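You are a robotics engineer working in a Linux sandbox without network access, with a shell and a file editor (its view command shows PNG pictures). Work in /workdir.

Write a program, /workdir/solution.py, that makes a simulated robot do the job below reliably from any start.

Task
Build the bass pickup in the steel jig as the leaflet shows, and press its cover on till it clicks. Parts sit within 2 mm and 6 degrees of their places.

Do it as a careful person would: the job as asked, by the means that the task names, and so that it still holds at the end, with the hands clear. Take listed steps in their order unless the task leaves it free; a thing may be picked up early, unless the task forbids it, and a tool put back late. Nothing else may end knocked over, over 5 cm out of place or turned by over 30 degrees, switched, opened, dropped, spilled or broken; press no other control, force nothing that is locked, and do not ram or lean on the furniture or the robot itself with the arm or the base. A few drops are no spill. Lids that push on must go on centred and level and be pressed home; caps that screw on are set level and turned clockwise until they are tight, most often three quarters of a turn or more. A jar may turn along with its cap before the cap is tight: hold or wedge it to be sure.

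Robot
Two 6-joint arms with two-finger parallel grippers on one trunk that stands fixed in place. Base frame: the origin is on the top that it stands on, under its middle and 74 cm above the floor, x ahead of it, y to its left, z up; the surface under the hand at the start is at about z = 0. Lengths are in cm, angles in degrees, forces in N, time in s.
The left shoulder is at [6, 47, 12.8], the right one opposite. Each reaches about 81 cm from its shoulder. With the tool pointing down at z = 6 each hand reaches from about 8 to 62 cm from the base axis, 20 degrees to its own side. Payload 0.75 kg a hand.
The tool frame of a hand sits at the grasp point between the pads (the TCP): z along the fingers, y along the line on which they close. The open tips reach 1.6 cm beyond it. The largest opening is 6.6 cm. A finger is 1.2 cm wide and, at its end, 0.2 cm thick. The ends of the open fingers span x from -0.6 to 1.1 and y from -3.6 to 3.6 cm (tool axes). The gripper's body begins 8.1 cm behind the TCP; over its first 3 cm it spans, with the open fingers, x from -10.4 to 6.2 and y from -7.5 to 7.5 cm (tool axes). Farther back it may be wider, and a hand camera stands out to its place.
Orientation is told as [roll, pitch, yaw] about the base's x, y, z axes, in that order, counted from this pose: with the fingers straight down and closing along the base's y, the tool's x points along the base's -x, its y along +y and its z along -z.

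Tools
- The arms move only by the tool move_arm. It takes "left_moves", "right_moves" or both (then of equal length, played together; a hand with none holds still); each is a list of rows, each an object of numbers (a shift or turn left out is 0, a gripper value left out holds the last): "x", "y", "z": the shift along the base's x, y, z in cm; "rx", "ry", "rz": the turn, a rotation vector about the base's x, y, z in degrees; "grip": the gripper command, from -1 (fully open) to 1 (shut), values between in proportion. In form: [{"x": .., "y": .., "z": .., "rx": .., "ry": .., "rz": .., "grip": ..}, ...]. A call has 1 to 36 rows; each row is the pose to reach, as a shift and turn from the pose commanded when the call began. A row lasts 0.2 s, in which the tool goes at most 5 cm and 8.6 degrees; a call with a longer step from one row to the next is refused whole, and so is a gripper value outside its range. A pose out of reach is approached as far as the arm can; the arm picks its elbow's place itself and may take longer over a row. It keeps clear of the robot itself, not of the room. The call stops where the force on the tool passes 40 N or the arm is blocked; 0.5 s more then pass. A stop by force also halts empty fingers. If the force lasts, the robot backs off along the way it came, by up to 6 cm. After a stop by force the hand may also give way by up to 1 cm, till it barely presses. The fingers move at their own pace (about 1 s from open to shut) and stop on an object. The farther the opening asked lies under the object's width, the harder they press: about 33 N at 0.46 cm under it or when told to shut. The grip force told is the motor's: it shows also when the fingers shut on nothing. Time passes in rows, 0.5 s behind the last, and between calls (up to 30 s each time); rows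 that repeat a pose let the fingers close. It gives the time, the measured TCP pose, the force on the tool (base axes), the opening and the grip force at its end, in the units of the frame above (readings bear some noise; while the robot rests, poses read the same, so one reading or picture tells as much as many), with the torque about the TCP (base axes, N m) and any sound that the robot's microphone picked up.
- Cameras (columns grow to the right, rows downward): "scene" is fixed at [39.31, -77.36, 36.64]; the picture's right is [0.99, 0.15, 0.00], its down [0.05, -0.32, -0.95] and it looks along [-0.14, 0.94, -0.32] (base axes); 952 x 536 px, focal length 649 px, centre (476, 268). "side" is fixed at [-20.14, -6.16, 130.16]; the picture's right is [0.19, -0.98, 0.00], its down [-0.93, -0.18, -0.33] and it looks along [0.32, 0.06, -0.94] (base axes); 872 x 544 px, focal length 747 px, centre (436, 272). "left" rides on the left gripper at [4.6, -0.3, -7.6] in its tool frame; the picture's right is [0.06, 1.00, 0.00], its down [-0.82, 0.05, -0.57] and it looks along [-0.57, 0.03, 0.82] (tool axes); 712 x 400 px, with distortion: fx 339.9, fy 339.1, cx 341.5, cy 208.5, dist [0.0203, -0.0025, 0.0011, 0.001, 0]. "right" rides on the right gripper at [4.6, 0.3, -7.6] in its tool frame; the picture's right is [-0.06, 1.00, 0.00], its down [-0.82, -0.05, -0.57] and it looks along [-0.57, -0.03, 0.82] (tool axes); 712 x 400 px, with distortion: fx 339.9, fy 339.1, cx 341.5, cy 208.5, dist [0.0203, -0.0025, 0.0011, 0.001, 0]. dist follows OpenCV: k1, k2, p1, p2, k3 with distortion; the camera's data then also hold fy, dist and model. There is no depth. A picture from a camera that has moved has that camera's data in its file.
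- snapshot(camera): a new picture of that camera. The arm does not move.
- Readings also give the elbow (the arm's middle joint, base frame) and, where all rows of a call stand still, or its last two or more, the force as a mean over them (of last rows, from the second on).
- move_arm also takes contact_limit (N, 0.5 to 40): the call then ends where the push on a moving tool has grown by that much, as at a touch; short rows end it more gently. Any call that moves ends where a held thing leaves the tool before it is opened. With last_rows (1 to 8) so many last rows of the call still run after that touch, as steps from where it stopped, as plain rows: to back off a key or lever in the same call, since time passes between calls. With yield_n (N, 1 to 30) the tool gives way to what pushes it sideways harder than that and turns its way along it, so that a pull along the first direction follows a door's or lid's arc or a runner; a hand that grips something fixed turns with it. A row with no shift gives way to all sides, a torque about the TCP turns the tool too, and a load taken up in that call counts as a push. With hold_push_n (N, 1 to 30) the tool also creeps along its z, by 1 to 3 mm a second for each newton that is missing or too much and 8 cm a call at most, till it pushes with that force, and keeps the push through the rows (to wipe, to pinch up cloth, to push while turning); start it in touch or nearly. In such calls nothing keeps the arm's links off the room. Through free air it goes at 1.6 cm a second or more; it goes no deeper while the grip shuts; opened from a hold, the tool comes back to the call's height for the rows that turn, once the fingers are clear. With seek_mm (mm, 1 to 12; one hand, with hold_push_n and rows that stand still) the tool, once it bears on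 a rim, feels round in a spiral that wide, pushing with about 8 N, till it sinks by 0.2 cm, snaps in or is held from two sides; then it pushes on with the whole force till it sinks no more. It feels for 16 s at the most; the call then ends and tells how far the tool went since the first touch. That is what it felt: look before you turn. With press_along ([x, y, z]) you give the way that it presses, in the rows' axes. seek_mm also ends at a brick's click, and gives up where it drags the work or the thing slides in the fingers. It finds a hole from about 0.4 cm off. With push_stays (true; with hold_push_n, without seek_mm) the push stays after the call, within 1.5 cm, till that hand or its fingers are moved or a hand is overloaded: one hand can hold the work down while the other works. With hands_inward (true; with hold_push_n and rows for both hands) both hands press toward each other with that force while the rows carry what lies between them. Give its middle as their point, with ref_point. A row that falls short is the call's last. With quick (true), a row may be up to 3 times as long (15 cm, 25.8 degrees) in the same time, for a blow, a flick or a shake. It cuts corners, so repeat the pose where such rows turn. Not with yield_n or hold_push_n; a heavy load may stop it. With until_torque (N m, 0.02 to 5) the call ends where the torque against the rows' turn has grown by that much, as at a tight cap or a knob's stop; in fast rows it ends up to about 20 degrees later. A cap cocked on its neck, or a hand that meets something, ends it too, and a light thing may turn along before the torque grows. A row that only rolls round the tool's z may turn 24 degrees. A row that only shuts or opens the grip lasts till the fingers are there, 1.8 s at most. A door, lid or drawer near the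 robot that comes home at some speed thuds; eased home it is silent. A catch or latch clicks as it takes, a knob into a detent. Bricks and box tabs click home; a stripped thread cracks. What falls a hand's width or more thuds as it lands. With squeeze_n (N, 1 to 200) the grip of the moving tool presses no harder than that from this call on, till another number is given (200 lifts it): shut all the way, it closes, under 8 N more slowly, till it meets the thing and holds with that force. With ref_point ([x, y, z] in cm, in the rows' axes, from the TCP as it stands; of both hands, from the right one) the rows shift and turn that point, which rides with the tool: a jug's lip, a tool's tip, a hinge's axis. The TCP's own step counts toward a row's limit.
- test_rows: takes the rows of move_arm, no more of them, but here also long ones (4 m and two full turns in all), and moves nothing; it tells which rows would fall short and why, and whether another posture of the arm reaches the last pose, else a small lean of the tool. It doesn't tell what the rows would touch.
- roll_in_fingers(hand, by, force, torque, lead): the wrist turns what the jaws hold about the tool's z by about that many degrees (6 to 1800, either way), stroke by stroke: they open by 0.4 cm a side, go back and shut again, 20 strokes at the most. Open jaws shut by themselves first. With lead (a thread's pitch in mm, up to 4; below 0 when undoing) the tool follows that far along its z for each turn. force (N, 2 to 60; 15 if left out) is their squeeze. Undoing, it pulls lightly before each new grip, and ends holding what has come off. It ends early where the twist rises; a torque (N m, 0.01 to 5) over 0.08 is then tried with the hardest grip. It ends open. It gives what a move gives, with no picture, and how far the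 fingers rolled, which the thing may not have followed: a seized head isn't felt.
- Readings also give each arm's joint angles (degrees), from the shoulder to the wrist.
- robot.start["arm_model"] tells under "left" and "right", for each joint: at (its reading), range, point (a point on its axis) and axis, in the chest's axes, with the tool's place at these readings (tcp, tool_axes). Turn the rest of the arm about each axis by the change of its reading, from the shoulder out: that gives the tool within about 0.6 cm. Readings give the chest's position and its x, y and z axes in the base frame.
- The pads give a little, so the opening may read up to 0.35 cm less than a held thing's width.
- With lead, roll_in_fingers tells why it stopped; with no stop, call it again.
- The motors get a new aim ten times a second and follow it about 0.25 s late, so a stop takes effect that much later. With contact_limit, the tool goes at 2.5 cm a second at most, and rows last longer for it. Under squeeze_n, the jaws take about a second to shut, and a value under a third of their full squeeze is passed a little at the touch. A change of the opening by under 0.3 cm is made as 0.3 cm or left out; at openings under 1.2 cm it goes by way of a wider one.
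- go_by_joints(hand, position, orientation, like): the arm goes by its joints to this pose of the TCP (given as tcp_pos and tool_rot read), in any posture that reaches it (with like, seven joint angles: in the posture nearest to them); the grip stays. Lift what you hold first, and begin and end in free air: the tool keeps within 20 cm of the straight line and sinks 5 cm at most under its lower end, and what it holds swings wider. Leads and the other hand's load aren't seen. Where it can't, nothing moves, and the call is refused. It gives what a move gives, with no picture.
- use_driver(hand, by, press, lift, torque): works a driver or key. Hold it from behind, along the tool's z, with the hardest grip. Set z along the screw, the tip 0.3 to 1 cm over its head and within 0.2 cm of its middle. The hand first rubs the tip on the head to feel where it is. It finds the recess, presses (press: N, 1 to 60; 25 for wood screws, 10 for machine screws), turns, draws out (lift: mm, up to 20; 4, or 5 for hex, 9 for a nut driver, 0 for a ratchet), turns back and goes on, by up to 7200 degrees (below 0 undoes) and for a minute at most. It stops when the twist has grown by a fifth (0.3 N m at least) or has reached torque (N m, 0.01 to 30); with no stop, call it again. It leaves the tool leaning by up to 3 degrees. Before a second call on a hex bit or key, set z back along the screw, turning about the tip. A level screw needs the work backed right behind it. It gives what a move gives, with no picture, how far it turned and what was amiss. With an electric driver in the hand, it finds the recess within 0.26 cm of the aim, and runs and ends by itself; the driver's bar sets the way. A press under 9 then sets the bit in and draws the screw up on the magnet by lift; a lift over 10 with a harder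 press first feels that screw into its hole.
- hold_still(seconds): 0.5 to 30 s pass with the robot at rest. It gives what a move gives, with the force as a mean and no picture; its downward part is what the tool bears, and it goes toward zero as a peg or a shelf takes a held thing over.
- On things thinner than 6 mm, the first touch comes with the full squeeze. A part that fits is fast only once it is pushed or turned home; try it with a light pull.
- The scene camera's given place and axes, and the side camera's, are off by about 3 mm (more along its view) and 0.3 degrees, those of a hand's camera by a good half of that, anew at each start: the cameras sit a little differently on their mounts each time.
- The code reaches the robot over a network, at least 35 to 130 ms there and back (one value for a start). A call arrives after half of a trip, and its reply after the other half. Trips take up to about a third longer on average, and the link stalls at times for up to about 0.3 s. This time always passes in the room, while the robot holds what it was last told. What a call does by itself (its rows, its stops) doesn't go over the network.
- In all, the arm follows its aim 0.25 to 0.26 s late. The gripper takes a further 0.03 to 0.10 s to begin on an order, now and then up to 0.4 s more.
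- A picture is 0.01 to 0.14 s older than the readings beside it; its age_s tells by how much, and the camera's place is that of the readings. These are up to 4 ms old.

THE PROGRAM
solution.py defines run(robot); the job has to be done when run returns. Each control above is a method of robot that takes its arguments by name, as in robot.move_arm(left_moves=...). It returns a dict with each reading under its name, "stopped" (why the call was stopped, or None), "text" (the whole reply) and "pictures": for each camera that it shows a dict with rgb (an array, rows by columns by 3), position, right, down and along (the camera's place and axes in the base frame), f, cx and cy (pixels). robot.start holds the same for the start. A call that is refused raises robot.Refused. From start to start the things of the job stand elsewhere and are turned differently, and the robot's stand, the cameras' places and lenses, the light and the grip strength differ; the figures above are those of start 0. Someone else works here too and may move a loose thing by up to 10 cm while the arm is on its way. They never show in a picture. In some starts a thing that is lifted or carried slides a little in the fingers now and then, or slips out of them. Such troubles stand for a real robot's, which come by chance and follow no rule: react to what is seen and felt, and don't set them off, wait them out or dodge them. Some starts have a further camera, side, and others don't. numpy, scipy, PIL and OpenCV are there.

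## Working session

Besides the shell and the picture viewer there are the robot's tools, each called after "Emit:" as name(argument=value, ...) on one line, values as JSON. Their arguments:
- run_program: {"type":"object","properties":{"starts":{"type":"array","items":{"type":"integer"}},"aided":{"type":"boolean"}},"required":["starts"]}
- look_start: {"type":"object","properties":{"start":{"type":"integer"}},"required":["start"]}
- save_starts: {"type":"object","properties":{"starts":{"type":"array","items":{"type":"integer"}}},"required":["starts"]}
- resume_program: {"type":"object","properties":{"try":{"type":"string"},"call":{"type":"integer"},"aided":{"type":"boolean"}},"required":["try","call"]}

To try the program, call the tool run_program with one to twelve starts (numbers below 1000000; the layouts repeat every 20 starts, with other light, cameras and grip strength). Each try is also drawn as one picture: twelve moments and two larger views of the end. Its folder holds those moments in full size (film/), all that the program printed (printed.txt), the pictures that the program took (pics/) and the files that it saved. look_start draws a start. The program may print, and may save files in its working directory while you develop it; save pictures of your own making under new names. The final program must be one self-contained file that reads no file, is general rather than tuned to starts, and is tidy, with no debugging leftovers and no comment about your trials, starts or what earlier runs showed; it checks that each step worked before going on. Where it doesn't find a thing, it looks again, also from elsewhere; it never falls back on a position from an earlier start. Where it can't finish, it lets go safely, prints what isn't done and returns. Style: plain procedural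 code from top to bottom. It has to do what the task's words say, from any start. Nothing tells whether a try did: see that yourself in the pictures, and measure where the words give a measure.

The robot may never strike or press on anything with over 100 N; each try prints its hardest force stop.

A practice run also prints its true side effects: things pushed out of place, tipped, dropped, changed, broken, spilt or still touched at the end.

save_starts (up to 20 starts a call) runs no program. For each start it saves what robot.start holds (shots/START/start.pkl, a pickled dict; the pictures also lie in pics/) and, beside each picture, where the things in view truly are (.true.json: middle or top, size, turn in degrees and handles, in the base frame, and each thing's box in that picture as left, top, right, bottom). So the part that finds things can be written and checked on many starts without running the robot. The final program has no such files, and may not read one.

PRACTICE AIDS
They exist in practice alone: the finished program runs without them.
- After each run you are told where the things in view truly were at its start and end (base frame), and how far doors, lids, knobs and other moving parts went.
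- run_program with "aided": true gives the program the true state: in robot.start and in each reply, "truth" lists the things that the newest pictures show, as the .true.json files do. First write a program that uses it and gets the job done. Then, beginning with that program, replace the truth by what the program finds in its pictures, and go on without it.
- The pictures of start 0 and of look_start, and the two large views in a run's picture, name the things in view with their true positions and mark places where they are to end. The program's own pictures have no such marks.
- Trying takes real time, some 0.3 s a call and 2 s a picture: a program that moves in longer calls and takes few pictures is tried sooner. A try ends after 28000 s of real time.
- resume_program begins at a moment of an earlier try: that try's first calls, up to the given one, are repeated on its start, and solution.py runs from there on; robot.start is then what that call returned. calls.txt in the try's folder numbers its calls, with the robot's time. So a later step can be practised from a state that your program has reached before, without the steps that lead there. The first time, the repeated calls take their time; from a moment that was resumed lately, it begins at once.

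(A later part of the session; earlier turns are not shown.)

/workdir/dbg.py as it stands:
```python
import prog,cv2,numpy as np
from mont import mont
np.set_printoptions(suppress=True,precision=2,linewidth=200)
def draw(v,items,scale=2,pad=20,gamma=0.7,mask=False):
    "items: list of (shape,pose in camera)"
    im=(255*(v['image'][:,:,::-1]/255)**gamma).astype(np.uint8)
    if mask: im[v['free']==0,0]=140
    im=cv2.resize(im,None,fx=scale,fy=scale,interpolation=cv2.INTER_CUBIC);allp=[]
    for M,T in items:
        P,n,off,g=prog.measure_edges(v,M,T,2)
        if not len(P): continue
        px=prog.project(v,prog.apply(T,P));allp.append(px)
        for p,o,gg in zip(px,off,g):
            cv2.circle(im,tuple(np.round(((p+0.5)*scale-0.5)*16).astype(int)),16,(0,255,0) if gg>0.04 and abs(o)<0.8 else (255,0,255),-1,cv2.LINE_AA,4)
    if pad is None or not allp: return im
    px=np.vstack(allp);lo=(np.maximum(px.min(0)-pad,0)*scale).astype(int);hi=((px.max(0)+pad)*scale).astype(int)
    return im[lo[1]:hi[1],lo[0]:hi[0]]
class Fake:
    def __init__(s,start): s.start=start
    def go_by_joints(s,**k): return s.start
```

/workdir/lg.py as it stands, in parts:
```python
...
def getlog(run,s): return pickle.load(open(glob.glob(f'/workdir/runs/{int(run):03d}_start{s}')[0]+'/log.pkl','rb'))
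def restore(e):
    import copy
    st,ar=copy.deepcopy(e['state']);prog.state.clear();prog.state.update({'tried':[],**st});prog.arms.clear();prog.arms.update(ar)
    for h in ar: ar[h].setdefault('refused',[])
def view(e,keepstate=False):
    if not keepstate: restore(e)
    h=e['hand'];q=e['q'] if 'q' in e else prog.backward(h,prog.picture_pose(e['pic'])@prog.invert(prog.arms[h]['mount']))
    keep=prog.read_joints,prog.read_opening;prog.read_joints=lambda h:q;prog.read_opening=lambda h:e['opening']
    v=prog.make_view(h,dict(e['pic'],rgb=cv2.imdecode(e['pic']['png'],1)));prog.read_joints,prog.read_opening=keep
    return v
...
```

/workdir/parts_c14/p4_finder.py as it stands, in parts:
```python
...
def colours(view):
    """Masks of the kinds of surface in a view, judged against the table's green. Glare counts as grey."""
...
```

```bash
cd /workdir; cat parts/p7_build.py
```

```text
# ---------------------------------------------------------------- taking and putting down

def outline(kind, pose):
    return apply(pose, block_corners(np.array(block(0, 0, SIZE[kind][0] / 2, SIZE[kind][1] / 2, 0, SIZE[kind][2]))))


def held_outline():
    """The corners of the held part in the tool frame."""
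    _, kind, grasp = state["held"]
    return outline(kind, invert(grasp))


def holds(hand, kind):
    return -0.45 < read_opening(hand) - SIZE[kind][1] < 0.3


def turned_about(pose, pivot, axis, angles):
    return pose @ shift(*pivot) @ turn(axis, np.array(angles)) @ shift(*-np.array(pivot))


def ring_light(view, pose, rings):
    """The brightness along some circles (height, radius) round a pose's axis, wherever all of them show."""
    pixels = project(view, apply(pose, np.array([edge_circle(0, 0, *ring, 24)[:, :3] for ring in rings])))
    light = cv2.remap(view["image"], pixels.astype(np.float32), None, cv2.INTER_LINEAR).mean(2)
    return light[:, is_free(view, pixels).all(0)]


def shows_underside(view, pose):
    """Whether a coil lies upside down. Its pole holes are chamfered on its top, its pin holes on its underside."""
    top, chamfers = (0, 0, 1.3), []
    pose = max((fit(view, MODELS["upturned coil"], guess, [0.2, 0.2, 0.3, 0.1, 0.1, 0.05], top, (4, 3, 2, 2))
                for guess in turned_about(pose, top, 0, (0, -10, 10))), key=merit)["pose"]
    for holes, radius in ((HOLES, 0.56), (PINS, 0.26)):
        rings = [(1.3, radius), (1.3, radius + 0.12)]
        rim, face = np.log(np.hstack([ring_light(view, pose @ shift(x), rings) for x in holes]) + 10)
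        chamfers.append(abs(rim - face).sum() / (len(rim) + 1))
    return chamfers[0] < 0.52 * chamfers[1]


def find_near(view, kind, expected):
    """The fit of a part close to an expected pose in the camera's frame, or None."""
    if "pole" in kind:
        spotted = spot_poles(view, (camera_pose(view) @ expected)[2, 3])
        return next((match for seen, match in spotted
                     if seen == kind and np.linalg.norm((match["pose"] - expected)[:3, 3]) < 1.6), None)
    top, lean, flat_coil = (0, 0, SIZE[kind][2]), 0.02 if kind == "bar" else 0.1, SIZE[kind] == SIZE["coil"]
    poses = turned_about(expected, top, 0, (0, -15, 15, -30, 30) if flat_coil else (0,))
    match = locate(view, MODELS[kind], poses, [0.5, 0.5, 0.35, lean, lean, 0.08],
                   int(300 / expected[2, 3]), 2 * len(poses), top)
    on_edge = flat_coil and colour_shares(view, kind, match["pose"], "copper")[0] > 0.1
    return match if is_borne_out(match, kind, 0.55, 0.3) and not on_edge else None


def see_again(view, thing):
    """Finds a loose thing again in a close view. Returns how far it is from where it was taken to be."""
    kind, camera, before = thing["kind"], camera_pose(view), middle_of(thing)
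    match = find_near(view, kind, invert(camera) @ thing["pose"])
    if match is None:
        return np.inf
    if kind == "coil" and shows_underside(view, match["pose"]):
        thing["kind"] = "upturned coil"
        return see_again(view, thing)
    update(thing, camera @ match["pose"], spread_of(kind, match))
    return np.linalg.norm(middle_of(thing) - before)


def rest_on_level(thing):
    """A rounded part's height is hard to see, but it rests either on the table or on a board."""
    height, spread = thing["pose"][2, 3], thing["spread"]
    if thing["kind"] in ROUNDED and height < BOARD + 0.6:
        gain = spread[:3, 2] / (spread[2, 2] + 0.1 ** 2)
        thing["pose"] = thing["pose"] @ shift(*gain * ((BOARD if height > BOARD / 2 else 0) - height))


def approach(thing, seat):
    """Goes to a thing and looks at it from closer and closer. Returns the hand, grasp and opening for it."""
    kept, sure = None, False
    for _ in range(7):
        hand, grasp, opening = plan_grasp(thing, seat, kept)
        tool = thing["pose"] @ grasp
        near = kept and kept[0] == hand and np.linalg.norm(to_twist(invert(kept[1]) @ tool) * [1, 1, 1, 5, 5, 5]) < 2.5
        if near and sure:
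            return hand, grasp, opening
        cramped = room_at_foot(hand, joints_for(hand, tool[None]), WIDEST)[0] < 1
        if near:
            glide(hand, thing["pose"] @ shift(z=1.8) @ grasp, opening if cramped else max(opening, 3.4))
        else:
            take_turn(hand)
            if cramped:
                set_opening(hand, opening)
            travel(hand, shift(z=6) @ tool, opening if cramped else WIDEST)
        view = look(hand)
        change = see_again(view, thing)
        if change > 2:
            break
        if near:
            rest_on_level(thing)
        else:
            notice([view], skip=thing)
        kept, sure = (hand, tool), near and change < 0.4
    forget(thing)
    arms[hand]["refused"].append(read_joints(hand))
    look_for_lost(part_of(thing["kind"]), middle_of(thing))
    raise Trouble("the %s is not where it was" % thing["kind"])


def pick_up(thing, seat):
    """Takes a thing. What is held is noted as the hand, the kind of part and the tool's pose in its frame."""
    hand, grasp, opening = approach(thing, seat)
    kind = thing["kind"]
    set_opening(hand, opening, 2)
    glide(hand, thing["pose"] @ shift(z=0.7) @ grasp)
    dip(hand, thing["pose"] @ grasp)
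    settle(hand, thing["pose"] @ grasp, PINCH, 0.12, 0.12, 3)
    reached = turn(2, np.degrees(np.arctan2(grasp[0, 1], grasp[1, 1]))) @ invert(thing["pose"]) @ tool_now(hand)
    spot, _, height = apply(reached, [PINCH])[0]
    forget(thing)
    state["held"] = hand, kind, viewpoint(spot, 0, height, np.degrees(np.arcsin(reached[2, 0]))) @ shift(*-PINCH)
    set_opening(hand, 0)
    if not holds(hand, kind):
        raise Trouble("the fingers missed the %s" % kind)


def let_go(gap):
    hand, kind, _ = state.pop("held")
    set_opening(hand, min(max(SIZE[kind][1], read_opening(hand)) + gap, WIDEST))
    tool = tool_now(hand)
    glide(hand, tool @ shift(z=-3.5) if kind == "upright coil" else shift(z=3.5) @ tool)


def put_down(later=None):
    """Sets what is held on a clear patch of the table, where it can be taken with a later hand and grasp."""
    hand, kind, grasp = state["held"]
    grasp = shift(z=max(0.15 - apply(grasp, gripper_points(SIZE[kind][1])[0])[:, 2].min(), 0)) @ grasp
    place = clear_place(hand, kind, grasp, later)
    state["tried"].append(place[:2, 3])
    travel(hand, shift(z=1.2) @ place @ grasp, load=held_outline())
    glide(hand, shift(z=-0.05) @ place @ grasp, pace=0.35)
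    settle(hand, place @ grasp, invert(grasp)[:3, 3], 0.3, 0.12)
    if not holds(hand, kind):
        raise Trouble("the %s slipped out of the fingers" % kind)
    let_go(0.8)
    state["things"].append({"kind": kind, "pose": place, "spread": np.diag([0.4, 0.4, 0.1, 0.02, 0.02, 0.1]) ** 2,
                            "merit": 1})


def set_right():
    """Puts down a part that was taken the wrong way up, so that it comes to rest the right way up.

    A pole is stood on its end. A coil is set down at a slant, on an edge or an end, and falls flat.
    If the hand could not lean far enough to raise the part, it is laid where the hand can.
    """
    hand, kind, grasp = state["held"]
    if kind in RAISING_SPOT and tilt(grasp @ TOOL_DOWN) < RAISING_PITCH - 6:
        return put_down((hand, grasp_pose(kind, 0, RAISING_SPOT[kind], RAISING_PITCH, 0)))
    righting = {"lying pole": shift(z=0.9) @ turn(1, -90) @ shift(z=-0.475),
                "upright coil": shift(y=-1.1) @ turn(0, -45) @ shift(y=-0.65),
                "upturned coil": shift(x=4.5) @ turn(1, -112) @ shift(4.5, 0, -1.3)}
    state["held"] = hand, kind, righting[kind] @ grasp
    put_down()
    state["things"][-1]["kind"] = part_of(kind)


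def choose(kind, seat):
    """The surest loose part of this kind that a hand can take, if any. One that lies on the jig has to go first."""
    things = [thing for thing in loose(kind) if "astray" in thing] or loose(kind)
    for thing in sorted(things, key=lambda thing: (thing["kind"] != kind, -thing["merit"])):
        try:
            plan_grasp(thing, seat)
            return thing
        except Trouble as trouble:
            print(trouble)
            for other in state["things"]:
                if kind not in other["kind"] and np.linalg.norm(middle_of(other) - middle_of(thing)) < 6:
                    forget(other)
    return None


# ---------------------------------------------------------------- seeing the work

PLAY = shift(*grid([-0.12, 0, 0.12], [-0.12, 0, 0.12]))


def moved_model(shape, pose):
    edges = shape["edges"]
    corners = [apply(pose, block_corners(box)) for box in shape["blocks"]]
    return model([np.c_[apply(pose, edges[:, :3]), edges[:, 3:6] @ pose[:3, :3].T, edges[:, 6:]]],
                 [[*points.min(0), *points.max(0)] for points in corners])


def work_model(names):
    """The edges of the jig or of built parts in the frame of the work, hidden by all that stands there."""
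    shapes = {step: moved_model(MODELS[step[0]], seat_of(*step)) for step in state["built"]}
    shapes["jig"] = moved_model(MODELS["jig"], invert(state["offset"]))
    edges = np.vstack([shapes[name]["edges"] for name in names])
    return model([edges[edges[:, 2] > 1.95]], np.vstack([shape["blocks"] for shape in shapes.values()]), PLAY)


def is_clear(match):
    return match["count"] > 20 and match["share"] > 0.5


def note_offset(change, share=1.0):
    """Notes that the base plate sits a little differently in the jig than was thought."""
    pose = state["offset"] @ from_twist(to_twist(change) * share)
    state["offset"] = shift(*np.clip(pose[:2, 3], -0.17, 0.17)) @ turn(2, np.clip(heading(pose), -2, 2))


def see_work(view, kind, seat, held=None):
    """The work's pose in the camera's frame, going by the part that bears a seat. The seat's own part is left out."""
    expected, built = invert(camera_pose(view)) @ work_pose(), state["built"]
    view = without(view, [outline(kind, expected @ seat if held is None else held)], 5)
    shape, doubt = work_model(["jig"] + built), np.array([0.2, 0.2, 0.1, 0.006, 0.006, 0.01])
    whole = track(view, shape, [expected], doubt, 14)
    if not is_clear(whole):
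        whole = max(whole, locate(view, shape, [expected], 3 * doubt, 44), key=merit)
    if whole["share"] < 0.35 or whole["count"] < 15 or np.linalg.norm((whole["pose"] - expected)[:3, 3]) > 1:
        raise Trouble("the work in the jig cannot be made out")
    if not built:
        return whole["pose"]
    shape, doubt = work_model(built), [0.1, 0.1, 0.02, 0.002, 0.002, 0.012]
    parts = unslipped(view, shape, fit(view, shape, whole["pose"], doubt, reaches=(3, 2, 2)), doubt)
    if not is_clear(parts):
        return whole["pose"]
    jig = fit(view, work_model(["jig"]), whole["pose"], doubt)
    if is_clear(jig):
        note_offset(invert(jig["pose"]) @ parts["pose"], 0.5)
    bearers = [("coil", int(seat[1, 3] < 0))] if kind == "pole" else [step for step in built if step[0] != "bar"]
    bearer = fit(view, work_model(bearers), parts["pose"], [0.04, 0.04, 0.01, 0.001, 0.001, 0.006], reaches=(3, 2, 2))
    return (bearer if is_clear(bearer) else parts)["pose"]


def screened(view, kind, seat):
    """The view with its camera's pose in the frame of the work, and with the blocks there that hide edges."""
    return dict(view, screen=(invert(see_work(view, kind, seat)), work_model(["jig"])["blocks"]))


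def see_seated(view, kind, seat):
    """The pose of a part at or near its seat, in the seat's frame, or None if it does not show there."""
    view, top = screened(view, kind, seat), (0, 0, SIZE[kind][2])
    expected = invert(view["screen"][0]) @ seat
    level = fit(view, MODELS[kind], expected, [0.08, 0.08, 0.03, 0.005, 0.005, 0.015], top)
    match = track(view, MODELS[kind], [expected], [0.3, 0.3, 0.3, 0.06, 0.06, 0.06], 20, top)
    if merit(level) > 0.9 * merit(match):
        match = level
    return invert(expected) @ match["pose"] if match["share"] > 0.55 else None


def see_astray(views, kind, seats):
    """The pose in the work's frame of a part on the jig that is not yet built in, fitted to several views at once."""
    cameras, top = [view["screen"][0] for view in views], (0, 0, SIZE[kind][2])
    guesses = seats + [camera @ shift(*step * unit(match["pose"][:3, 3])) @ match["pose"]
                       for view, camera in zip(views, cameras) for level in (1, 2.5)
                       for match in spot_parts(view, kind, level) for step in np.arange(-1.5, 1.6, 0.5)]
    built = [apply(seat_of(*step), [top]) for step in state["built"] if step[0] == kind]
    others = [(view, invert(camera) @ cameras[0]) for view, camera in zip(views, cameras)][1:]
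    doubt = [0.4, 0.4, 0.4, 0.15, 0.15, 0.1]
    fits = [fit(views[0], MODELS[kind], invert(cameras[0]) @ guess, doubt, top, others=others)
            for guess in guesses if over_jig((work_pose() @ guess)[:3, 3], 2.5)]
    for match in sorted(fits, key=lambda match: -merit(match)):
        pose = cameras[0] @ match["pose"]
        coloured = [colour_shares(view, kind, invert(camera) @ pose)[0] for view, camera in zip(views, cameras)]
        if is_borne_out(match, kind, 0.6, 0.28 * len(views)) and np.median(coloured) > 0.6 \
                and all(np.linalg.norm(apply(pose, [top]) - other) > 0.8 for other in built):
            return pose
    return None


def sits_well(kind, error):
    """Whether every end of a part is close to where it belongs."""
    ends = np.array([[x, y, 2] for x, y in ((1, 0), (-1, 0), (0, 1), (0, -1))]) * SIZE[kind] / 2
    miss = apply(error, ends) - ends
    sideways, upward = {"coil": (0.3, 0.42), "cover": (0.3, 0.55)}.get(kind, (0.2, 0.22))
    return abs(miss[:, :2]).max() < sideways and miss[:, 2].max() < upward


def holds_pole(view, seat):
    """Whether a hole in a coil shows the end of a pole with a dark gap all round it. None if it is hidden."""
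    rings = [(1.8, 0.12), (1.8, 0.28), (1.4, 0.85)] + [(1.7, radius) for radius in np.arange(0.4, 0.7, 0.04)]
    light = ring_light(view, see_work(view, "pole", seat) @ seat, rings)
    if light.shape[1] < 17:
        return None
    end, coil, gap = np.percentile(light[:2], 30), np.median(light[2]), np.sort(light[3:].min(0))[-2]
    return bool(end > 0.85 * coil and gap < max(1.2 * coil, (coil + end) / 2))


def note_built(kind, number, error):
    if kind == "plate":
        note_offset(error)
    state["built"].append((kind, number))


def follow_jig(view):
    """Notes the jig's new place if a view shows that it has been pushed aside."""
    x, y, yaw = grid([0, -3, 3], [0, -3, 3], [0, -5, 5, -10, 10, -16, 16])
    guesses = invert(camera_pose(view)) @ work_pose() @ shift(x, y) @ turn(2, yaw)
    match = track(view, work_model(["jig"]), guesses, [1, 1, 0.2, 0.01, 0.01, 0.1], 36)
    pose = camera_pose(view) @ match["pose"] @ invert(state["offset"])
    if is_borne_out(match, "jig", 0.6, 0.5) and np.linalg.norm((pose - jig_pose())[:2] * [5, 5, 0, 1]) > 0.5:
        state["jig"] = np.array([*pose[:2, 3], heading(pose)])
< truncated lines 301-315 >
...r step in doubted for view in views
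                   if holds_pole(view, seat_of(*step)) == (step not in state["built"])]
        if not doubted:
            return
    state["built"] = [step for step in STEPS if (step in state["built"]) != (step in doubted)]


def look_over_jig(kind):
    """Looks for a part that has come to lie on the jig. It counts as built if it sits well, and else as loose."""
    if kind == "pole":
        return review_poles()
    seats = {number: seat_of(kind, number) for number in range(NEEDED[kind]) if (kind, number) not in state["built"]}
    views = [screened(view, kind, seats[min(seats)]) for aside, liked in ((-4, 25), (4, 25), (0, -5))
             for view in look_at_jig(aside, 14, liked)]
    if not views:
        raise Trouble("neither camera can get over the jig")
    pose = see_astray(views, kind, list(seats.values()))
    if pose is None and kind == "coil":
        kind, seats = "upright coil", {}
        pose = see_astray(views, kind, [])
    if pose is None:
        return
    pose = pose if pose[0, 0] > 0 else pose @ HALF_TURN
    for number, seat in seats.items():
        if sits_well(kind, invert(seat) @ pose):
            return note_built(kind, number, invert(seat) @ pose)
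    thing = {"kind": kind, "pose": work_pose() @ pose, "spread": np.diag([0.1] * 3 + [0.03] * 3) ** 2,
             "merit": 1, "astray": True}
    for twin in loose(kind):
        if covers(thing, middle_of(twin), 0.3):
            forget(twin)
    state["things"].append(thing)


def look_for_lost(kind, place):
    if over_jig(place, 7):
        look_over_jig(kind)
    look_about(place)


# ---------------------------------------------------------------- building

# The heights over its seat at which a part has to pass something closely.
RIMS = {"plate": [0.25], "bar": [0.38], "coil": [0.75], "pole": [1.4], "cover": [2.2, 0.9]}
STEPS = [(kind, number) for kind in ("plate", "bar", "coil", "pole", "cover") for number in range(NEEDED[kind])]


def see_pole_top(view, trust=1.0):
    """The fit of the held pole's top, and how far that has moved between the fingers. Trust favours no move."""
    hand, _, grasp = state["held"]
    expected, view = invert(grasp @ camera_mount(hand)), dict(view, free=np.ones_like(view["free"]))
    fits = [fit(view, POLE_TOP, expected @ step, [0.04, 0.02, 0.01, 0.002, 0.002, 0.002], (0, 0, 1.8), (2, 2))
            for step in shift(np.arange(-0.48, 0.49, 0.06))]
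    moves = np.array([(invert(expected) @ match["pose"])[0, 3] for match in fits])
    best = np.argmax(np.where(abs(moves) < 0.08, trust, 1) * [merit(match) for match in fits])
    return fits[best], moves[best]


def see_held(view, leeway):
    """Measures anew how the held part sits in the fingers. A pole whose top moved beyond the leeway has pivoted."""
    hand, kind, grasp = state["held"]
    pinch, mount = apply(grasp, [PINCH])[0], camera_mount(hand)
    expected = invert(grasp @ mount)
    if kind == "pole":
        match, moved = see_pole_top(view)
        if abs(moved) > leeway:
            pitches = np.degrees(np.arcsin(np.clip(moved / (1.8 - pinch[2]), -0.6, 0.6))) * np.array([0.7, 1, 1.35])
            slid = fit(view, HELD_POLE, match["pose"], [0.04, 0.02, 0.04, 0.005, 0.01, 0.005], pinch)
            pivoted = max((fit(view, HELD_POLE, pose, [0.03, 0.02, 0.04, 0.005, 0.08, 0.005], pinch)
                           for pose in turned_about(expected, pinch, 1, pitches)), key=merit)
            match = slid if merit(slid) > 1.15 * merit(pivoted) else pivoted
    else:
        match = track(view, MODELS[kind], turned_about(expected, pinch, 1, (0, -7, 7, -14, 14)),
                      [0.25, 0.05, 0.15, 0.05, 0.06, 0.03], 20, pinch)
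        if match["share"] < 0.5:
            match = max(match, locate(view, MODELS[kind], turned_about(expected, pinch, 1, range(-45, 46, 5)),
                                      [0.5, 0.1, 0.5, 0.1, 0.15, 0.05], 30, 8, pinch), key=merit)
    if match["share"] > 0.45 or kind != "pole":
        state["held"] = hand, kind, invert(mount @ match["pose"])
    if match["share"] <= 0.45:
        raise Trouble("the %s cannot be made out in the fingers" % kind)
    if kind != "pole" and np.linalg.norm(outline(kind, match["pose"]) - outline(kind, expected), axis=1).max() > 1.1:
        raise Trouble("the %s has swung round in the fingers" % kind)


def look_at_held(leeway=None):
    """Takes a view of the held part and checks how it is held. A pole is measured only if a leeway is given."""
    hand, kind, _ = state["held"]
    view = look(hand)
    if not holds(hand, kind):
        raise Trouble("the %s slipped out of the fingers" % kind)
    if kind != "pole" or leeway:
        see_held(view, leeway)
    return view


def take_aim(seat, leeway=None):
    """Looks at the held part and its seat. Returns the seat's pose and the part's miss, sideways and upward.

    Without a leeway, a pole's miss is endless if it has moved in the fingers.
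    """
    view = look_at_held(leeway)
    hand, kind, grasp = state["held"]
    part = invert(grasp @ camera_mount(hand))
    aim = see_work(view, kind, seat, part) @ seat
    miss = to_twist(invert(aim) @ part)
    sideways = np.hypot(*miss[:2]) + abs(miss[5]) * max(SIZE[kind][0] - 1, 0) / 2
    if kind == "pole" and not leeway and abs(see_pole_top(view, 1.25)[1]) > 0.08:
        sideways = np.inf
    return camera_pose(view) @ aim, sideways, miss[2]


def release_height(seat):
    """How far over its seat the held part is when the opening fingers just have room."""
    _, kind, grasp = state["held"]
    lifts = np.arange(0, 1.1, 0.04)
    free = room_around(shift(z=lifts) @ work_pose() @ seat @ grasp, SIZE[kind][1] + GAP_TO_LET_GO) > 0.1
    if not free.any() or lifts[np.argmax(free)] > RIMS[kind][-1] + 0.15:
        raise Trouble("the %s is held so that the fingers have no room" % kind)
    return lifts[np.argmax(free)]


def first_stop(seat):
    """The tool's pose for a first look: over the seat or, for a pole, with the jig's bright steel behind it."""
    hand, kind, grasp = state["held"]
    part = shift(z=RIMS[kind][0] + 1.2) @ seat
    if kind == "pole":
        middle, eye = part[:3, 3] + [0, 0, 0.9], (part @ grasp @ camera_mount(hand))[:3, 3]
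        behind = eye + (middle - eye) * (eye[2] - 2) / (eye[2] - middle[2])
        aside = shift(y=np.sign(seat[1, 3]) * 3.5 - behind[1]) @ part
        if reachable(joints_for(hand, work_pose() @ aside @ grasp)):
            part = aside
    return work_pose() @ part @ grasp


def line_up(seat, rim, leeway):
    """Brings the held part to hover over a rim, by what the camera shows. Returns the seat's pose if that works."""
    hand, kind, _ = state["held"]
    aim, sideways, height = take_aim(seat, leeway)
    for step in range(3):
        grasp = state["held"][2]
        hover = shift(z=rim + 0.45) @ aim @ grasp
        if sideways > 0.5:
            glide(hand, shift(z=0.6) @ hover)
        if sideways > 0.5 or height > rim + 0.65:
            dip(hand, hover, 0.3 * (rim == RIMS[kind][0]))
        else:
            settle(hand, hover, invert(grasp)[:3, 3], 0.06, 0.22)
        aim, sideways, height = take_aim(seat)
        if sideways < 0.13 + 0.03 * step:
            return aim
        if sideways == np.inf:
            break
    glide(hand, shift(z=0.5) @ tool_now(hand))
    return None


def lower(seat, aim, rim, depth):
    """Lowers the held part to a height over its seat. Returns the seat's pose unless it catches on the rim."""
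    hand, kind, grasp = state["held"]
    dip(hand, shift(z=depth) @ aim @ grasp)
    tries, play = (2, 0.14) if kind == "pole" else (4, 0.35)
    for step in range(tries + 1):
        aim, sideways, height = take_aim(seat)
        grasp = state["held"][2]
        inside = height < min(rim - 0.27, depth + 0.4) and sideways < 0.22
        would_drop = depth > rim - 0.45 and height < rim + 0.1 and sideways < 0.08 + 0.015 * min(step, 2)
        if inside or would_drop:
            return aim
        if step == tries or sideways > play:
            break
        if kind != "pole" and sideways > 0.08:
            settle(hand, shift(z=height) @ aim @ grasp, invert(grasp)[:3, 3], 0.04, 1, 1)
        if height > depth + 0.2 and (kind == "pole" or sideways < 0.08 or height > rim + 0.1):
            glide(hand, shift(z=depth - height) @ tool_now(hand), pace=0.3, learn=0)
    glide(hand, shift(z=max(rim + 1.0 - height, 0.3)) @ tool_now(hand), pace=0.6)
    return None


def pass_rim(seat, rim):
    """Lowers the held part past a rim, and a pole on down its hole. Lifts it and aims anew where it catches."""
    hand, kind, _ = state["held"]
    for attempt in range(5):
        if attempt and kind == "pole":
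            glide(hand, first_stop(seat))
        aim = line_up(seat, rim, 0.05 if attempt else 0.2)
        lift = release_height(seat)
        if aim is not None:
            aim = lower(seat, aim, rim, max(lift, rim - 0.55))
        if aim is not None and kind == "pole" and lift < rim - 0.7:
            aim = lower(seat, aim, rim, lift)
        if aim is not None:
            return
    raise Trouble("the %s does not go into its seat" % kind)


def bring_near(goal):
    """Carries a long part up to the jig and looks at it there, since one that has swung down would strike the work."""
    hand = state["held"][0]
    path = route(hand, goal, load=held_outline())
    near = [any(over_jig(corner, 2) for corner in corners) for corners in apply(tool_pose(hand, path), held_outline())]
    follow(hand, path[:max(np.argmax(near), 4)], learn=0.3)
    look_at_held()


def insert(seat):
    """Carries the held part to its seat, lowers it in and lets go."""
    hand, kind, grasp = state["held"]
    seat = seat @ plan_placing(hand, kind, grasp, work_pose() @ seat)[1]
    if kind != "pole":
        bring_near(first_stop(seat))
    travel(hand, first_stop(seat), load=held_outline())
    for rim in RIMS[kind]:
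        pass_rim(seat, rim)
    let_go(GAP_TO_LET_GO)


def inspect(kind, number):
    """Checks the part that was just let go. In doubt, the jig is looked over from several sides."""
    hand, seat = state["working"], seat_of(kind, number)
    set_opening(hand, WIDEST)
    view = look(hand)
    error = (np.eye(4) if holds_pole(view, seat) else None) if kind == "pole" else see_seated(view, kind, seat)
    if error is not None and sits_well(kind, error):
        note_built(kind, number, error)
    if (kind, number) not in state["built"] or (kind == "pole" and not missing(kind)):
        look_over_jig(kind)
    if (kind, number) not in state["built"]:
        raise Trouble("the %s does not sit in its seat" % kind)


def free_hand():
    """After some trouble: puts down what is still held and checks the jig's place, or looks for what was lost."""
    if "held" in state:
        hand, kind, _ = state["held"]
        if holds(hand, kind):
            put_down()
            look_at_jig(0, 16)
        else:
            place = tool_now(hand)[:3, 3]
            let_go(GAP_TO_TAKE)
            look_for_lost(part_of(kind), place)


def steps_left():
    return [step for step in STEPS if step not in state["built"]]


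def fit_part(kind, number):
    """Takes a loose part of this kind and puts it in its seat, or first where it is better to take.

    Returns whether there was such a part.
    """
    seat = work_pose() @ seat_of(kind, number)
    thing = choose(kind, seat)
    if thing is None:
        return False
    pick_up(thing, seat)
    ways = ways_to_hold(kind, seat)
    if thing["kind"] != kind:
        set_right()
    elif plan_placing(*state["held"], seat)[0] > min(placing for _, placing in ways.values()) + DETOUR + 1:
        hand, spot, pitch = min(ways, key=lambda way: sum(ways[way]))
        put_down((hand, grasp_pose(kind, 0, spot, pitch, 0)))
    else:
        insert(seat_of(kind, number))
        inspect(kind, number)
    return True


def look_again(kind, attempt):
    """Starts afresh on the parts of a kind: first on the jig, then all over the table."""
    state["things"] = [thing for thing in state["things"] if kind not in thing["kind"]]
    look_over_jig(kind)
    if missing(kind) and not loose(kind):
        search(kind, attempt)


def build():
    """Fits the parts in their order, and goes on after troubles for as long as the work gains ground."""
    most, rounds, searches = 0, 0, 0
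    while rounds < 14:
        try:
            free_hand()
            if not steps_left():
                return
            kind, number = steps_left()[0]
            if not fit_part(kind, number):
                searches += 1
                if searches > 3:
                    return
                look_again(kind, searches)
        except Trouble as trouble:
            print(trouble)
        rounds += 1
        if len(state["built"]) > most:
            most, rounds, searches, state["tried"] = len(state["built"]), 0, 0, []


def press_cover():
    """Presses on the middle of the cover with the shut fingertips. Returns whether it clicked."""
    seat = work_pose() @ seat_of("cover", 0)
    spin, pitch = grid([0, 180, 90, 270], [0, -8, 8, -16, 16, -24, 24])
    presses = shift(z=SIZE["cover"][2]) @ turn(2, spin) @ turn(1, pitch) @ TOOL_DOWN @ shift(*-PINCH)
    tools = seat @ presses
    cost = (pitch / 12) ** 2 + 0.5 * (spin % 180 > 0) + crowding_cost(room_around(shift(z=1) @ tools, 0))
    costs = {hand: cost + posture_cost(hand, tools) + 0.4 * (hand != state["working"]) for hand in SIDE}
    hand = min(costs, key=lambda hand: costs[hand].min())
    best = costs[hand].argmin()
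    take_turn(hand)
    for force in (22, 26, 30):
        travel(hand, shift(z=3) @ tools[best], WIDEST)
        view = look(hand)
        cover = track(view, MODELS["cover"], [invert(camera_pose(view)) @ seat], [0.3, 0.3, 0.3, 0.03, 0.03, 0.03], 20)
        set_opening(hand, 0)
        glide(hand, shift(z=0.1) @ camera_pose(view) @ cover["pose"] @ presses[best], pace=0.6)
        state["reply"] = state["robot"].move_arm(**{hand + "_moves": [{"z": 0}] * 20}, hold_push_n=force)
        sound = str(state["reply"].get("heard"))
        back_off(hand)
        if "snap" in sound or "click" in sound:
            return True
    return False


def withdraw():
    """Leaves the hands empty and clear of the work."""
    for _ in range(4):
        try:
            free_hand()
            park(state["working"])
            return
        except (Trouble, state["robot"].Refused) as trouble:
            print(trouble)


def run(robot):
    wake(robot)
    clicked = False
    try:
        survey()
        build()
        clicked = not steps_left() and press_cover()
    except (Trouble, robot.Refused) as trouble:
        print(trouble)
    withdraw()
    if clicked:
        print("The pickup is built and its cover has clicked home.")
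    else:
        left = ["fitting %s %d" % (kind, number + 1) for kind, number in steps_left()]
        print("Not done:", ", ".join(left + ["pressing the cover home"]))
```

```bash
cd /workdir; sed -n 298,318p parts/p7_build.py; cat parts/p6_survey.py; cat lg.py; cat harness.py | head -150
```

```text
    pose = camera_pose(view) @ match["pose"] @ invert(state["offset"])
    if is_borne_out(match, "jig", 0.6, 0.5) and np.linalg.norm((pose - jig_pose())[:2] * [5, 5, 0, 1]) > 0.5:
        state["jig"] = np.array([*pose[:2, 3], heading(pose)])


def look_at_jig(aside, height, liked=25):
    views = look_at(state["jig"][0], state["jig"][1] + aside, height, liked)
    for view in views:
        follow_jig(view)
    return views


def review_poles():
    """Looks down on the work and, where two views agree, corrects the list of built poles."""
    doubted = [("pole", number) for number in range(NEEDED["pole"])]
    for aside in (-2, 2):
        views = look_at_jig(aside, 11)
        doubted = [step for step in doubted for view in views
                   if holds_pole(view, seat_of(*step)) == (step not in state["built"])]
        if not doubted:
            return
# ---------------------------------------------------------------- looking around

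LANES = {"left": (36, 23, 10), "right": (-30, -18, -6)}


def sweep(hand, rows, aside=0):
    """Takes pictures of one side of the table from some rows of viewpoints."""
    take_turn(hand)
    views, lanes = [], LANES[hand]
    for x in rows:
        for y in lanes:
            travel(hand, viewpoint(x, y + aside * SIDE[hand], 20, 30 if x < 20 else 25), WIDEST)
            views.append(look(hand))
        lanes = lanes[::-1]
    return views


def looking_at(x, y, z, distance, pitch, yaw):
    """The tool's pose at which its camera has a point at some distance, just over the fingertips in its picture."""
    return viewpoint(x, y, z, pitch, yaw) @ shift(0.34 * distance - 4.6, 0, 7.6 - 0.94 * distance)


def study_jig(hand):
    """Looks at the jig from several sides, which tells the errors of this arm."""
    take_turn(hand)
    pitch, swing, x, y = grid([-20, -5, 10, 25], [0, -20, 20], [-2, 0, 2], [-3, 0, 3])
    for yaw, distance, liked in ((0, 21, 25), (90, 17, 10), (130, 20, -5), (-90, 17, -5), (-45, 19, 10)):
        tools = looking_at(state["jig"][0] + x, state["jig"][1] + y, 2, distance, pitch, yaw * SIDE[hand] + swing)
        cost = (posture_cost(hand, tools) + ((pitch - liked) / 25) ** 2 + (swing / 30) ** 2 + (np.hypot(x, y) / 4) ** 2
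                + np.where(room_around(tools, WIDEST) > 2.5, 0, np.inf))
        if np.isfinite(cost.min()):
            travel(hand, tools[cost.argmin()], WIDEST)
            sight_jig(look(hand))
    if len(arms[hand]["jig sightings"]) < 2 or not arms[hand]["finger sightings"]:
        raise Trouble("the %s camera cannot make out the jig and its own fingers" % hand)


def survey():
    """Finds the jig, calibrates both arms on it and maps the table."""
    for hand in SIDE:
        first = make_view(hand, state["robot"].start["pictures"][hand])
        park(hand)
        sight_fingers([first, look(hand)])
    views = []
    for aside in (0, -6):
        for hand in SIDE:
            views += sweep(hand, (14 - aside, 30), aside)
            sight_fingers(views[-6:])
            for view in views[-6:]:
                sight_jig(view)
        if "jig" in state:
            break
    else:
        raise Trouble("the jig is nowhere to be seen")
    map_table(views)
    for hand in ("right", "left"):
        take_turn(hand)
        if state["leaflet"][0] > 44:
            views += sweep(hand, (min(state["leaflet"][0] - 8, 46),))
        study_jig(hand)
    map_table(views)
    notice(views)


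def look_at(x, y, height, liked=25):
    """Looks down on a place with the tool's pitch near a liked one, at first sight from nearly over it."""
    pitch, yaw, back, aside = grid([25, 10, -5], [0, -35, 35], [0, -4, -8, 4], [0, -4, 4])
    tools = shift(x + back, y + aside) @ turn(2, yaw) @ viewpoint(-0.45 * (25 - pitch) - 2, 0, height, pitch)
    cost = (((liked - pitch) / 25) ** 2 + (yaw / 70) ** 2 + (back / 5) ** 2 + (aside / 5) ** 2
            + np.where(room_around(tools, WIDEST) > 2, 0, np.inf))
    costs = {hand: cost + posture_cost(hand, tools) + 1.5 * (hand != state["working"])
             + np.where(tools[:, 1, 3] * SIDE[hand] > -22, 0, np.inf) for hand in SIDE}
    hand = min(costs, key=lambda hand: costs[hand].min())
    if not np.isfinite(costs[hand].min()):
        return []
    take_turn(hand)
    travel(hand, tools[costs[hand].argmin()], WIDEST)
    return [look(hand)]


def look_about(point):
    """Looks for things that have come to lie near a place."""
    notice([view for aside in (-6, 6) for view in look_at(point[0], point[1] + aside, 16)])


def search(kind, attempt):
    """Looks over the table again, from new places, until another part of this kind shows."""
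    known, side = len(loose(kind)), -1 if kind in ("pole", "cover") else 1
    rows = np.arange(4 * attempt, min(state["leaflet"][0] + 3, 56), 12)
    for lane in (1, 2, 3, 0, -1, -2, -3):
        for x in rows:
            notice(look_at(x, state["jig"][1] + side * (11 * lane + 4 * (attempt % 3 - 1)), 15))
            if len(loose(kind)) > known:
                return
        rows = rows[::-1]


import sys;sys.path.insert(0,'/workdir')
import pickle,glob,cv2,numpy as np,prog
from dbg import *
def getlog(run,s): return pickle.load(open(glob.glob(f'/workdir/runs/{int(run):03d}_start{s}')[0]+'/log.pkl','rb'))
def restore(e):
    import copy
    st,ar=copy.deepcopy(e['state']);prog.state.clear();prog.state.update({'tried':[],**st});prog.arms.clear();prog.arms.update(ar)
    for h in ar: ar[h].setdefault('refused',[])
def view(e,keepstate=False):
    if not keepstate: restore(e)
    h=e['hand'];q=e['q'] if 'q' in e else prog.backward(h,prog.picture_pose(e['pic'])@prog.invert(prog.arms[h]['mount']))
    keep=prog.read_joints,prog.read_opening;prog.read_joints=lambda h:q;prog.read_opening=lambda h:e['opening']
    v=prog.make_view(h,dict(e['pic'],rgb=cv2.imdecode(e['pic']['png'],1)));prog.read_joints,prog.read_opening=keep
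    return v
def shp(s): return prog.MODELS[s] if isinstance(s,str) else s
if __name__=='__main__':
    # lg.py RUN START SCALE[:x0:y0:x1:y1] k...
    L=getlog(sys.argv[1],sys.argv[2]);ks=[int(k) for k in sys.argv[4:]];a=sys.argv[3].split(':');sc=float(a[0])
    x0,y0,x1,y1=[int(int(v)*sc) for v in (a[1:] or (0,0,712,400))]
    ims=[draw(view(L[k]),[(shp(f[1]),f[2]) for f in L[k]['fits']],scale=sc,pad=None)[y0:y1,x0:x1] for k in ks]
    mont(ims,max(1,int(1600/(x1-x0))),'/workdir/tmp/v.png',1,ks)
"dev only: logs what prog does"
import sys,time,pickle,copy,traceback,builtins;sys.path.insert(0,'/workdir')
import numpy as np,prog,cv2
cv2.setNumThreads(1)
class Cap(BaseException): pass
LIM={'t0':time.time(),'troubles':0,'max':14,'real':2700}
np.set_printoptions(suppress=True,precision=2,linewidth=200)
LOG=[];CALLS=[0];LINES=[];TRUTH=[[]]
NAME={'plate':'base plate','bar':'ferrite bar','coil':'wound coil','upright coil':'wound coil','upturned coil':'wound coil','pole':'pole piece','lying pole':'pole piece','cover':'pickup cover'}
def say(*a):
    l='%4.0f #%d v%d '%(prog.state['reply']['time'],CALLS[0],len(LOG)-1)+' '.join(str(x) for x in a)
    open('log.txt','a').write(l+'\n')
def snap_state(): return copy.deepcopy(({k:v for k,v in prog.state.items() if k not in('robot','reply')},prog.arms))
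def wrap(name,after=None,before=None):
    if not hasattr(prog,name): return
    f=getattr(prog,name)
    def g(*a,**k):
        if before: before(*a,**k)
        try: r=f(*a,**k)
        except prog.Trouble as e:
            if not getattr(e,'said',0): say('TROUBLE in',name,e);e.said=1;LIM['troubles']+=name!='plan_grasp'
            raise
        if after: after(r,*a,**k)
        return r
    setattr(prog,name,g)
class Proxy:
    def __init__(s,r): s.r=r;s.start=r.start;s.Refused=r.Refused
    def __getattr__(s,n):
        f=getattr(s.r,n)
        def g(**k):
            if LIM['troubles']>LIM['max'] or time.time()-LIM['t0']>LIM['real']: raise Cap()
            CALLS[0]+=1;r=f(**k)
            if n=='snapshot':
                h=k['camera'];p=dict(r['pictures'][h]);import cv2
                p['png']=cv2.imencode('.png',p.pop('rgb'),[cv2.IMWRITE_PNG_COMPRESSION,1])[1];TRUTH[0]=r.get('truth') or []
                LOG.append(dict(hand=h,pic=p,q=prog.read_joints(h) if h in prog.SIDE else 0,opening=prog.read_opening(h) if h in prog.SIDE else 0,state=snap_state(),fits=[],truth=r.get('truth'),call=CALLS[0],by=sys._getframe(2).f_code.co_name))
            elif 'hold_push_n' in k: say('PUSH',k['hold_push_n'],r.get('heard'),r['stopped'],r['left_force'],r['right_force'])
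            elif n=='move_arm' and ('short' in r['text'] or 'reach' in r['text']): say('SHORT',[l for l in r['text'].split('\n') if 'short' in l or 'reach' in l],[prog.read_joints(h).round(0) for h in prog.SIDE if h+'_moves' in k],[prog.read_pose(h)[:3,3] for h in prog.SIDE if h+'_moves' in k])
            elif r.get('stopped') or r.get('heard'):
                say('REPLY',n,r.get('stopped'),r.get('heard'))
            return r
        return g
def tw(T):
    t=prog.to_twist(T);return 'mm %s deg %s'%(np.round(t[:3]*10,1),np.round(np.degrees(t[3:]),1))
def tr(kind,pose):
    T=TRUTH[0]['things'] if isinstance(TRUTH[0],dict) else TRUTH[0]
    m=prog.apply(pose,[[0,0,0.9 if kind=='plate' else prog.SIZE[kind][2]/2]])[0]
    T=[t for t in T if t.get('name')==NAME[kind]]
    if not T: return ''
    t=min(T,key=lambda t:np.linalg.norm(m-t['centre']));return '| est-true %s tilt %.0f/%s'%(np.round(m-t['centre'],1),prog.tilt(pose),t.get('tilt'))
def setup():
    best={};P=prog;S=prog.state
    def mer(r,m): best.setdefault('l',[]).append((r,m['share'],m['count']))
    wrap('merit',mer)
    def b():
        m=max(best.get('l',[(0,0,0)]));return 'sh %.2f/%d'%m[1:]
    def clr(*a,**k): best.clear()
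    def keep(tag,shape,pose): LOG[-1]['fits'].append((tag,shape,pose))
    N={}
    def work(r,v,*a): keep('work',P.work_model(['jig']+S['built']),r);N['work']='work %s off %s %s'%(np.round((P.invert(P.work_pose())@P.camera_pose(v)@r)[:3,3]*10,1),np.round(S['offset'][:2,3]*10,1),b())
    wrap('see_work',work,clr)
    def h0(v,*a): clr();N['g']=S['held'][2]
    def held(r,v,*a):
        h,k,g=S['held'];keep('held',P.HELD_POLE if k=='pole' else P.MODELS[k],P.invert(g@P.camera_mount(h)))
        say('   held',tw(N['g']@P.invert(g)),b(),'pinch',P.apply(g,[P.PINCH])[0],'w',v['opening'])
    wrap('see_held',held,h0)
    wrap('take_aim',lambda r,*a:say('  aim side %.2f h %.2f'%r[1:],N.pop('top',''),N['work'],tr(S['held'][1],P.tool_now(S['held'][0])@P.invert(S['held'][2])),'F',S['reply'][S['held'][0]+'_force']))
    wrap('see_again',lambda r,v,t:(keep('again',t['kind'],P.invert(P.camera_pose(v))@t['pose']),say('  again %.2f'%r,t['kind'],P.middle_of(t),b(),tr(t['kind'],t['pose']))),clr)
    wrap('settle',lambda r,*a,**k:say('   settle mm',np.round(r[:3]*10,1),np.round(np.degrees(r[3:]),1)))
    wrap('pick_up',lambda r,t,*a:say(' picked',S['held'][0],'w',P.read_opening(S['held'][0]),'pinch',P.apply(S['held'][2],[P.PINCH])[0],'axis',S['held'][2][:3,2],'q',P.read_joints(S['held'][0]).round(0)))
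    wrap('release_height',lambda r,*a:say('   lift %.2f'%r))
    wrap('clear_place',lambda r,h,k,*a:say(' place',k,r[:2,3],round(P.heading(r))))
    wrap('see_seated',lambda r,v,k,s:(r is not None and keep('insp',k,LOG[-1]['fits'][-1][2]@s@r),say(' seated',k,None if r is None else tw(r),b(),tr(k,P.work_pose()@s@(np.eye(4) if r is None else r)))))
    wrap('holds_pole',lambda r,v,s:say(' hole',s[:2,3],r))
    wrap('see_astray',lambda r,v,k,s:(r is not None and [LOG[-len(v)+i].__setitem__('fits',[('astray',k,P.invert(P.camera_pose(w))@P.work_pose()@r)]) for i,w in enumerate(v)],say(' astray',k,None if r is None else tw(r),b(),'' if r is None else tr(k,P.work_pose()@r))),clr)
    wrap('lower',lambda r,*a:say('  lowered',r is not None,'%.2f'%a[-1]));wrap('see_pole_top',lambda r,v,*a:N.update(top='top %.2f %.2f'%(r[0]['share'],r[1])))
    def check(k='press',n=0):
        say('PART',k,n);pickle.dump(snap_state(),open('ck_%d.pkl'%CALLS[0],'wb'))
    wrap('fit_part',None,check);wrap('press_cover',lambda r:say('clicked',r),check)
    def things(): return ' '.join('%s%s%.2f'%(t['kind'][:2],np.round(P.middle_of(t),1),t['merit']) for t in S['things'])
    wrap('survey',lambda r:say('survey jig',S['jig'],'leaflet',np.round(S['leaflet'],1),[(p[:2,3],round(P.heading(p)),h) for p,h in S['boards']],[len(P.arms[h]['jig sightings']) for h in P.SIDE],things()))
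    wrap('look_about',lambda r,p:say(' looked about',p,things()))
    wrap('look_over_jig',lambda r,k:say(' over jig',k,[(P.middle_of(t),round(P.heading(t['pose'])),round(t['merit'],2),tr(k,t['pose'])) for t in S['things'] if 'astray' in t],[n for kk,n in S['built'] if kk==k]))
    wrap('search',lambda r,*a:say(' searched',a,things()))
    for n in ('insert','glide','travel','send','plan_grasp','approach','inspect','put_down'): wrap(n)
def go(robot,body=None):
    setup();t=time.time()
    try: (body or prog.run)(Proxy(robot))
    except Cap: print('CAPPED',LIM['troubles'])
    except Exception: print(traceback.format_exc()[-900:])
    pickle.dump(LOG,open('log.pkl','wb'))
    print('end t',prog.state['reply']['time'],'real',round(time.time()-t),'built',len(prog.state['built']),'calls',CALLS[0],'pics',len(LOG))

def resume(robot,path):
    st,ar=pickle.load(open(path,'rb'));prog.state.clear();prog.state.update({'tried':[],**st},robot=robot,reply=robot.start);prog.arms.clear();prog.arms.update(ar)
    for h in ar: ar[h].setdefault('refused',[])

def inject(kinds,seed,once=True):
    "drops each part of these kinds once on the way to its seat"
    P=prog;S=P.state;real=P.insert;done=set();rng=np.random.default_rng(seed)
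    def insert(seat):
        hand,kind,grasp=S['held'];key=(kind,len(S['built']))
        if key in done or not (kind in kinds or key in kinds): return real(seat)
        done.add(key)
        s=seat@P.plan_placing(hand,kind,grasp,P.work_pose()@seat)[1]
        goal=P.first_stop(s);start=P.tool_now(hand);d=(start-goal)[:3,3]*[1,1,0];L=np.linalg.norm(d)
        back=rng.uniform(0,1)**1.3*(3 if kind=='pole' else 8);share=min(back/L,0.9)
        q=P.joints_for(hand,goal)*(1-share)+P.joints_for(hand,start)*share
        load=P.outline(kind,P.invert(grasp))
        at=P.raised(P.tool_pose(hand,q)[None],np.vstack(P.gripper_points(P.read_opening(hand))+(load,)))[0]
        P.travel(hand,at,load=load);P.set_opening(hand,min(P.SIZE[kind][1]+1.0,6.6));P.set_opening(hand,0)
        say('INJECTED',kind,'back %.1f'%back)
        if P.holds(hand,kind): return real(seat)
        raise P.Trouble('dropped the '+kind)
    P.insert=insert

def flips():
    "pretends once for each coil that it is upturned, and stops after the coils"
    P=prog;S=P.state;real=P.shows_underside;done=set()
    def f(view,pose):
        r=real(view,pose);key=0;say('  underside',r,'' if key in done else 'FORCED')
        if key not in done: done.add(key);return True
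        return r
    P.shows_underside=f
    P.STEPS[:]=P.STEPS[:5];P.press_cover=lambda:True

def from_checkpoint(robot,path,kinds=(),seed=0):
    def body(r):
        resume(r,path);P=prog
        inject(kinds,seed)
        try:
            P.build()
            if not P.steps_left() and P.press_cover(): print('CLICKED')
        except P.Trouble as e: print(e)
        P.withdraw()
    go(robot,body)

class Tinted:
    "pushes the hand cameras' cast and brightness to an extreme"
    T=[(-0.11,-0.26,5.15),(-0.35,-0.08,5.15),(-0.11,-0.26,4.5),(-0.35,-0.08,4.5),(-0.22,-0.18,5.3),(-0.16,-0.13,5.0),(-0.29,-0.24,5.0)]
    def __init__(s,r):
        s.r=r;s.Refused=r.Refused;s.start=dict(r.start);s.start['pictures']=dict(r.start['pictures']);s.g={}
        rng=np.random.default_rng(int(abs(sum(r.start['left_tcp_pos'])+sum(r.start['right_tcp_pos']))*1000)+int(r.start['pictures']['left']['rgb'].mean()*100))
        out=[]
        for h in ('left','right'):
            im=r.start['pictures'][h]['rgb'].astype(np.float32)
            l=np.log(cv2.GaussianBlur(im,(0,0),1)+6);t=np.dstack([l[...,0]-l[...,1],l[...,2]-l[...,1],l[...,1]])
            m=(t[...,0]<-0.03)&(t[...,1]<-0.03)&(t[...,0]+t[...,1]<-0.27)&(t[...,2]>4.2)
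            k=s.T[rng.integers(len(s.T))];d=np.array(k)-(np.median(t[m],0) if m.sum()>3000 else np.array([-.22,-.18,4.8]));d[2]=np.clip(d[2],-0.4,0.45)
            s.g[h]=np.exp([d[0]+d[2],d[2],d[1]+d[2]]);s.start['pictures'][h]=s.tint(h,r.start['pictures'][h]);out.append((k,s.g[h].round(2).tolist()))
```

```bash
cd /workdir; cat > t90.py <<'E'
from lg import *
L=getlog(68,210)
restore(L[30])
print(prog.state['boards'],prog.state['leaflet'])
ks=[k for k in range(30) if L[k]['hand']=='right'];print(ks)
ims=[]
for k in ks[1:7]:
    v=view(L[k],True);c=prog.colours(v);im=v['image'].astype(np.uint8)[...,::-1].copy()
    m=np.dstack([c['wood']*255,c['pale']*255,c['steel']*255]).astype(np.uint8)
    ims+= [im,m]
    print(k,prog.arms['right']['table tone'])
cv2.imwrite('tmp/v.png',cv2.resize(np.vstack([np.hstack(ims[i:i+4]) for i in (0,4,8)]),None,fx=.55,fy=.55,interpolation=cv2.INTER_AREA))
E
python3 t90.py
```

```text
[(array([[ 0.  , -1.  ,  0.  , 37.12],
       [ 1.  ,  0.  ,  0.  , 27.  ],
       [ 0.  ,  0.  ,  1.  ,  0.  ],
       [ 0.  ,  0.  ,  0.  ,  1.  ]]), array([ 8.62, 12.5 ]))] (np.float64(53.25), np.float64(-13.5), np.float64(30.0))
[1, 8, 9, 10, 11, 12, 13, 14, 15, 16, 17, 18, 19, 20, 21]
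8 [-0.24 -0.2   4.7 ]
9 [-0.24 -0.2   4.7 ]
10 [-0.24 -0.2   4.7 ]
11 [-0.24 -0.2   4.7 ]
12 [-0.24 -0.2   4.7 ]
13 [-0.24 -0.2   4.7 ]
```

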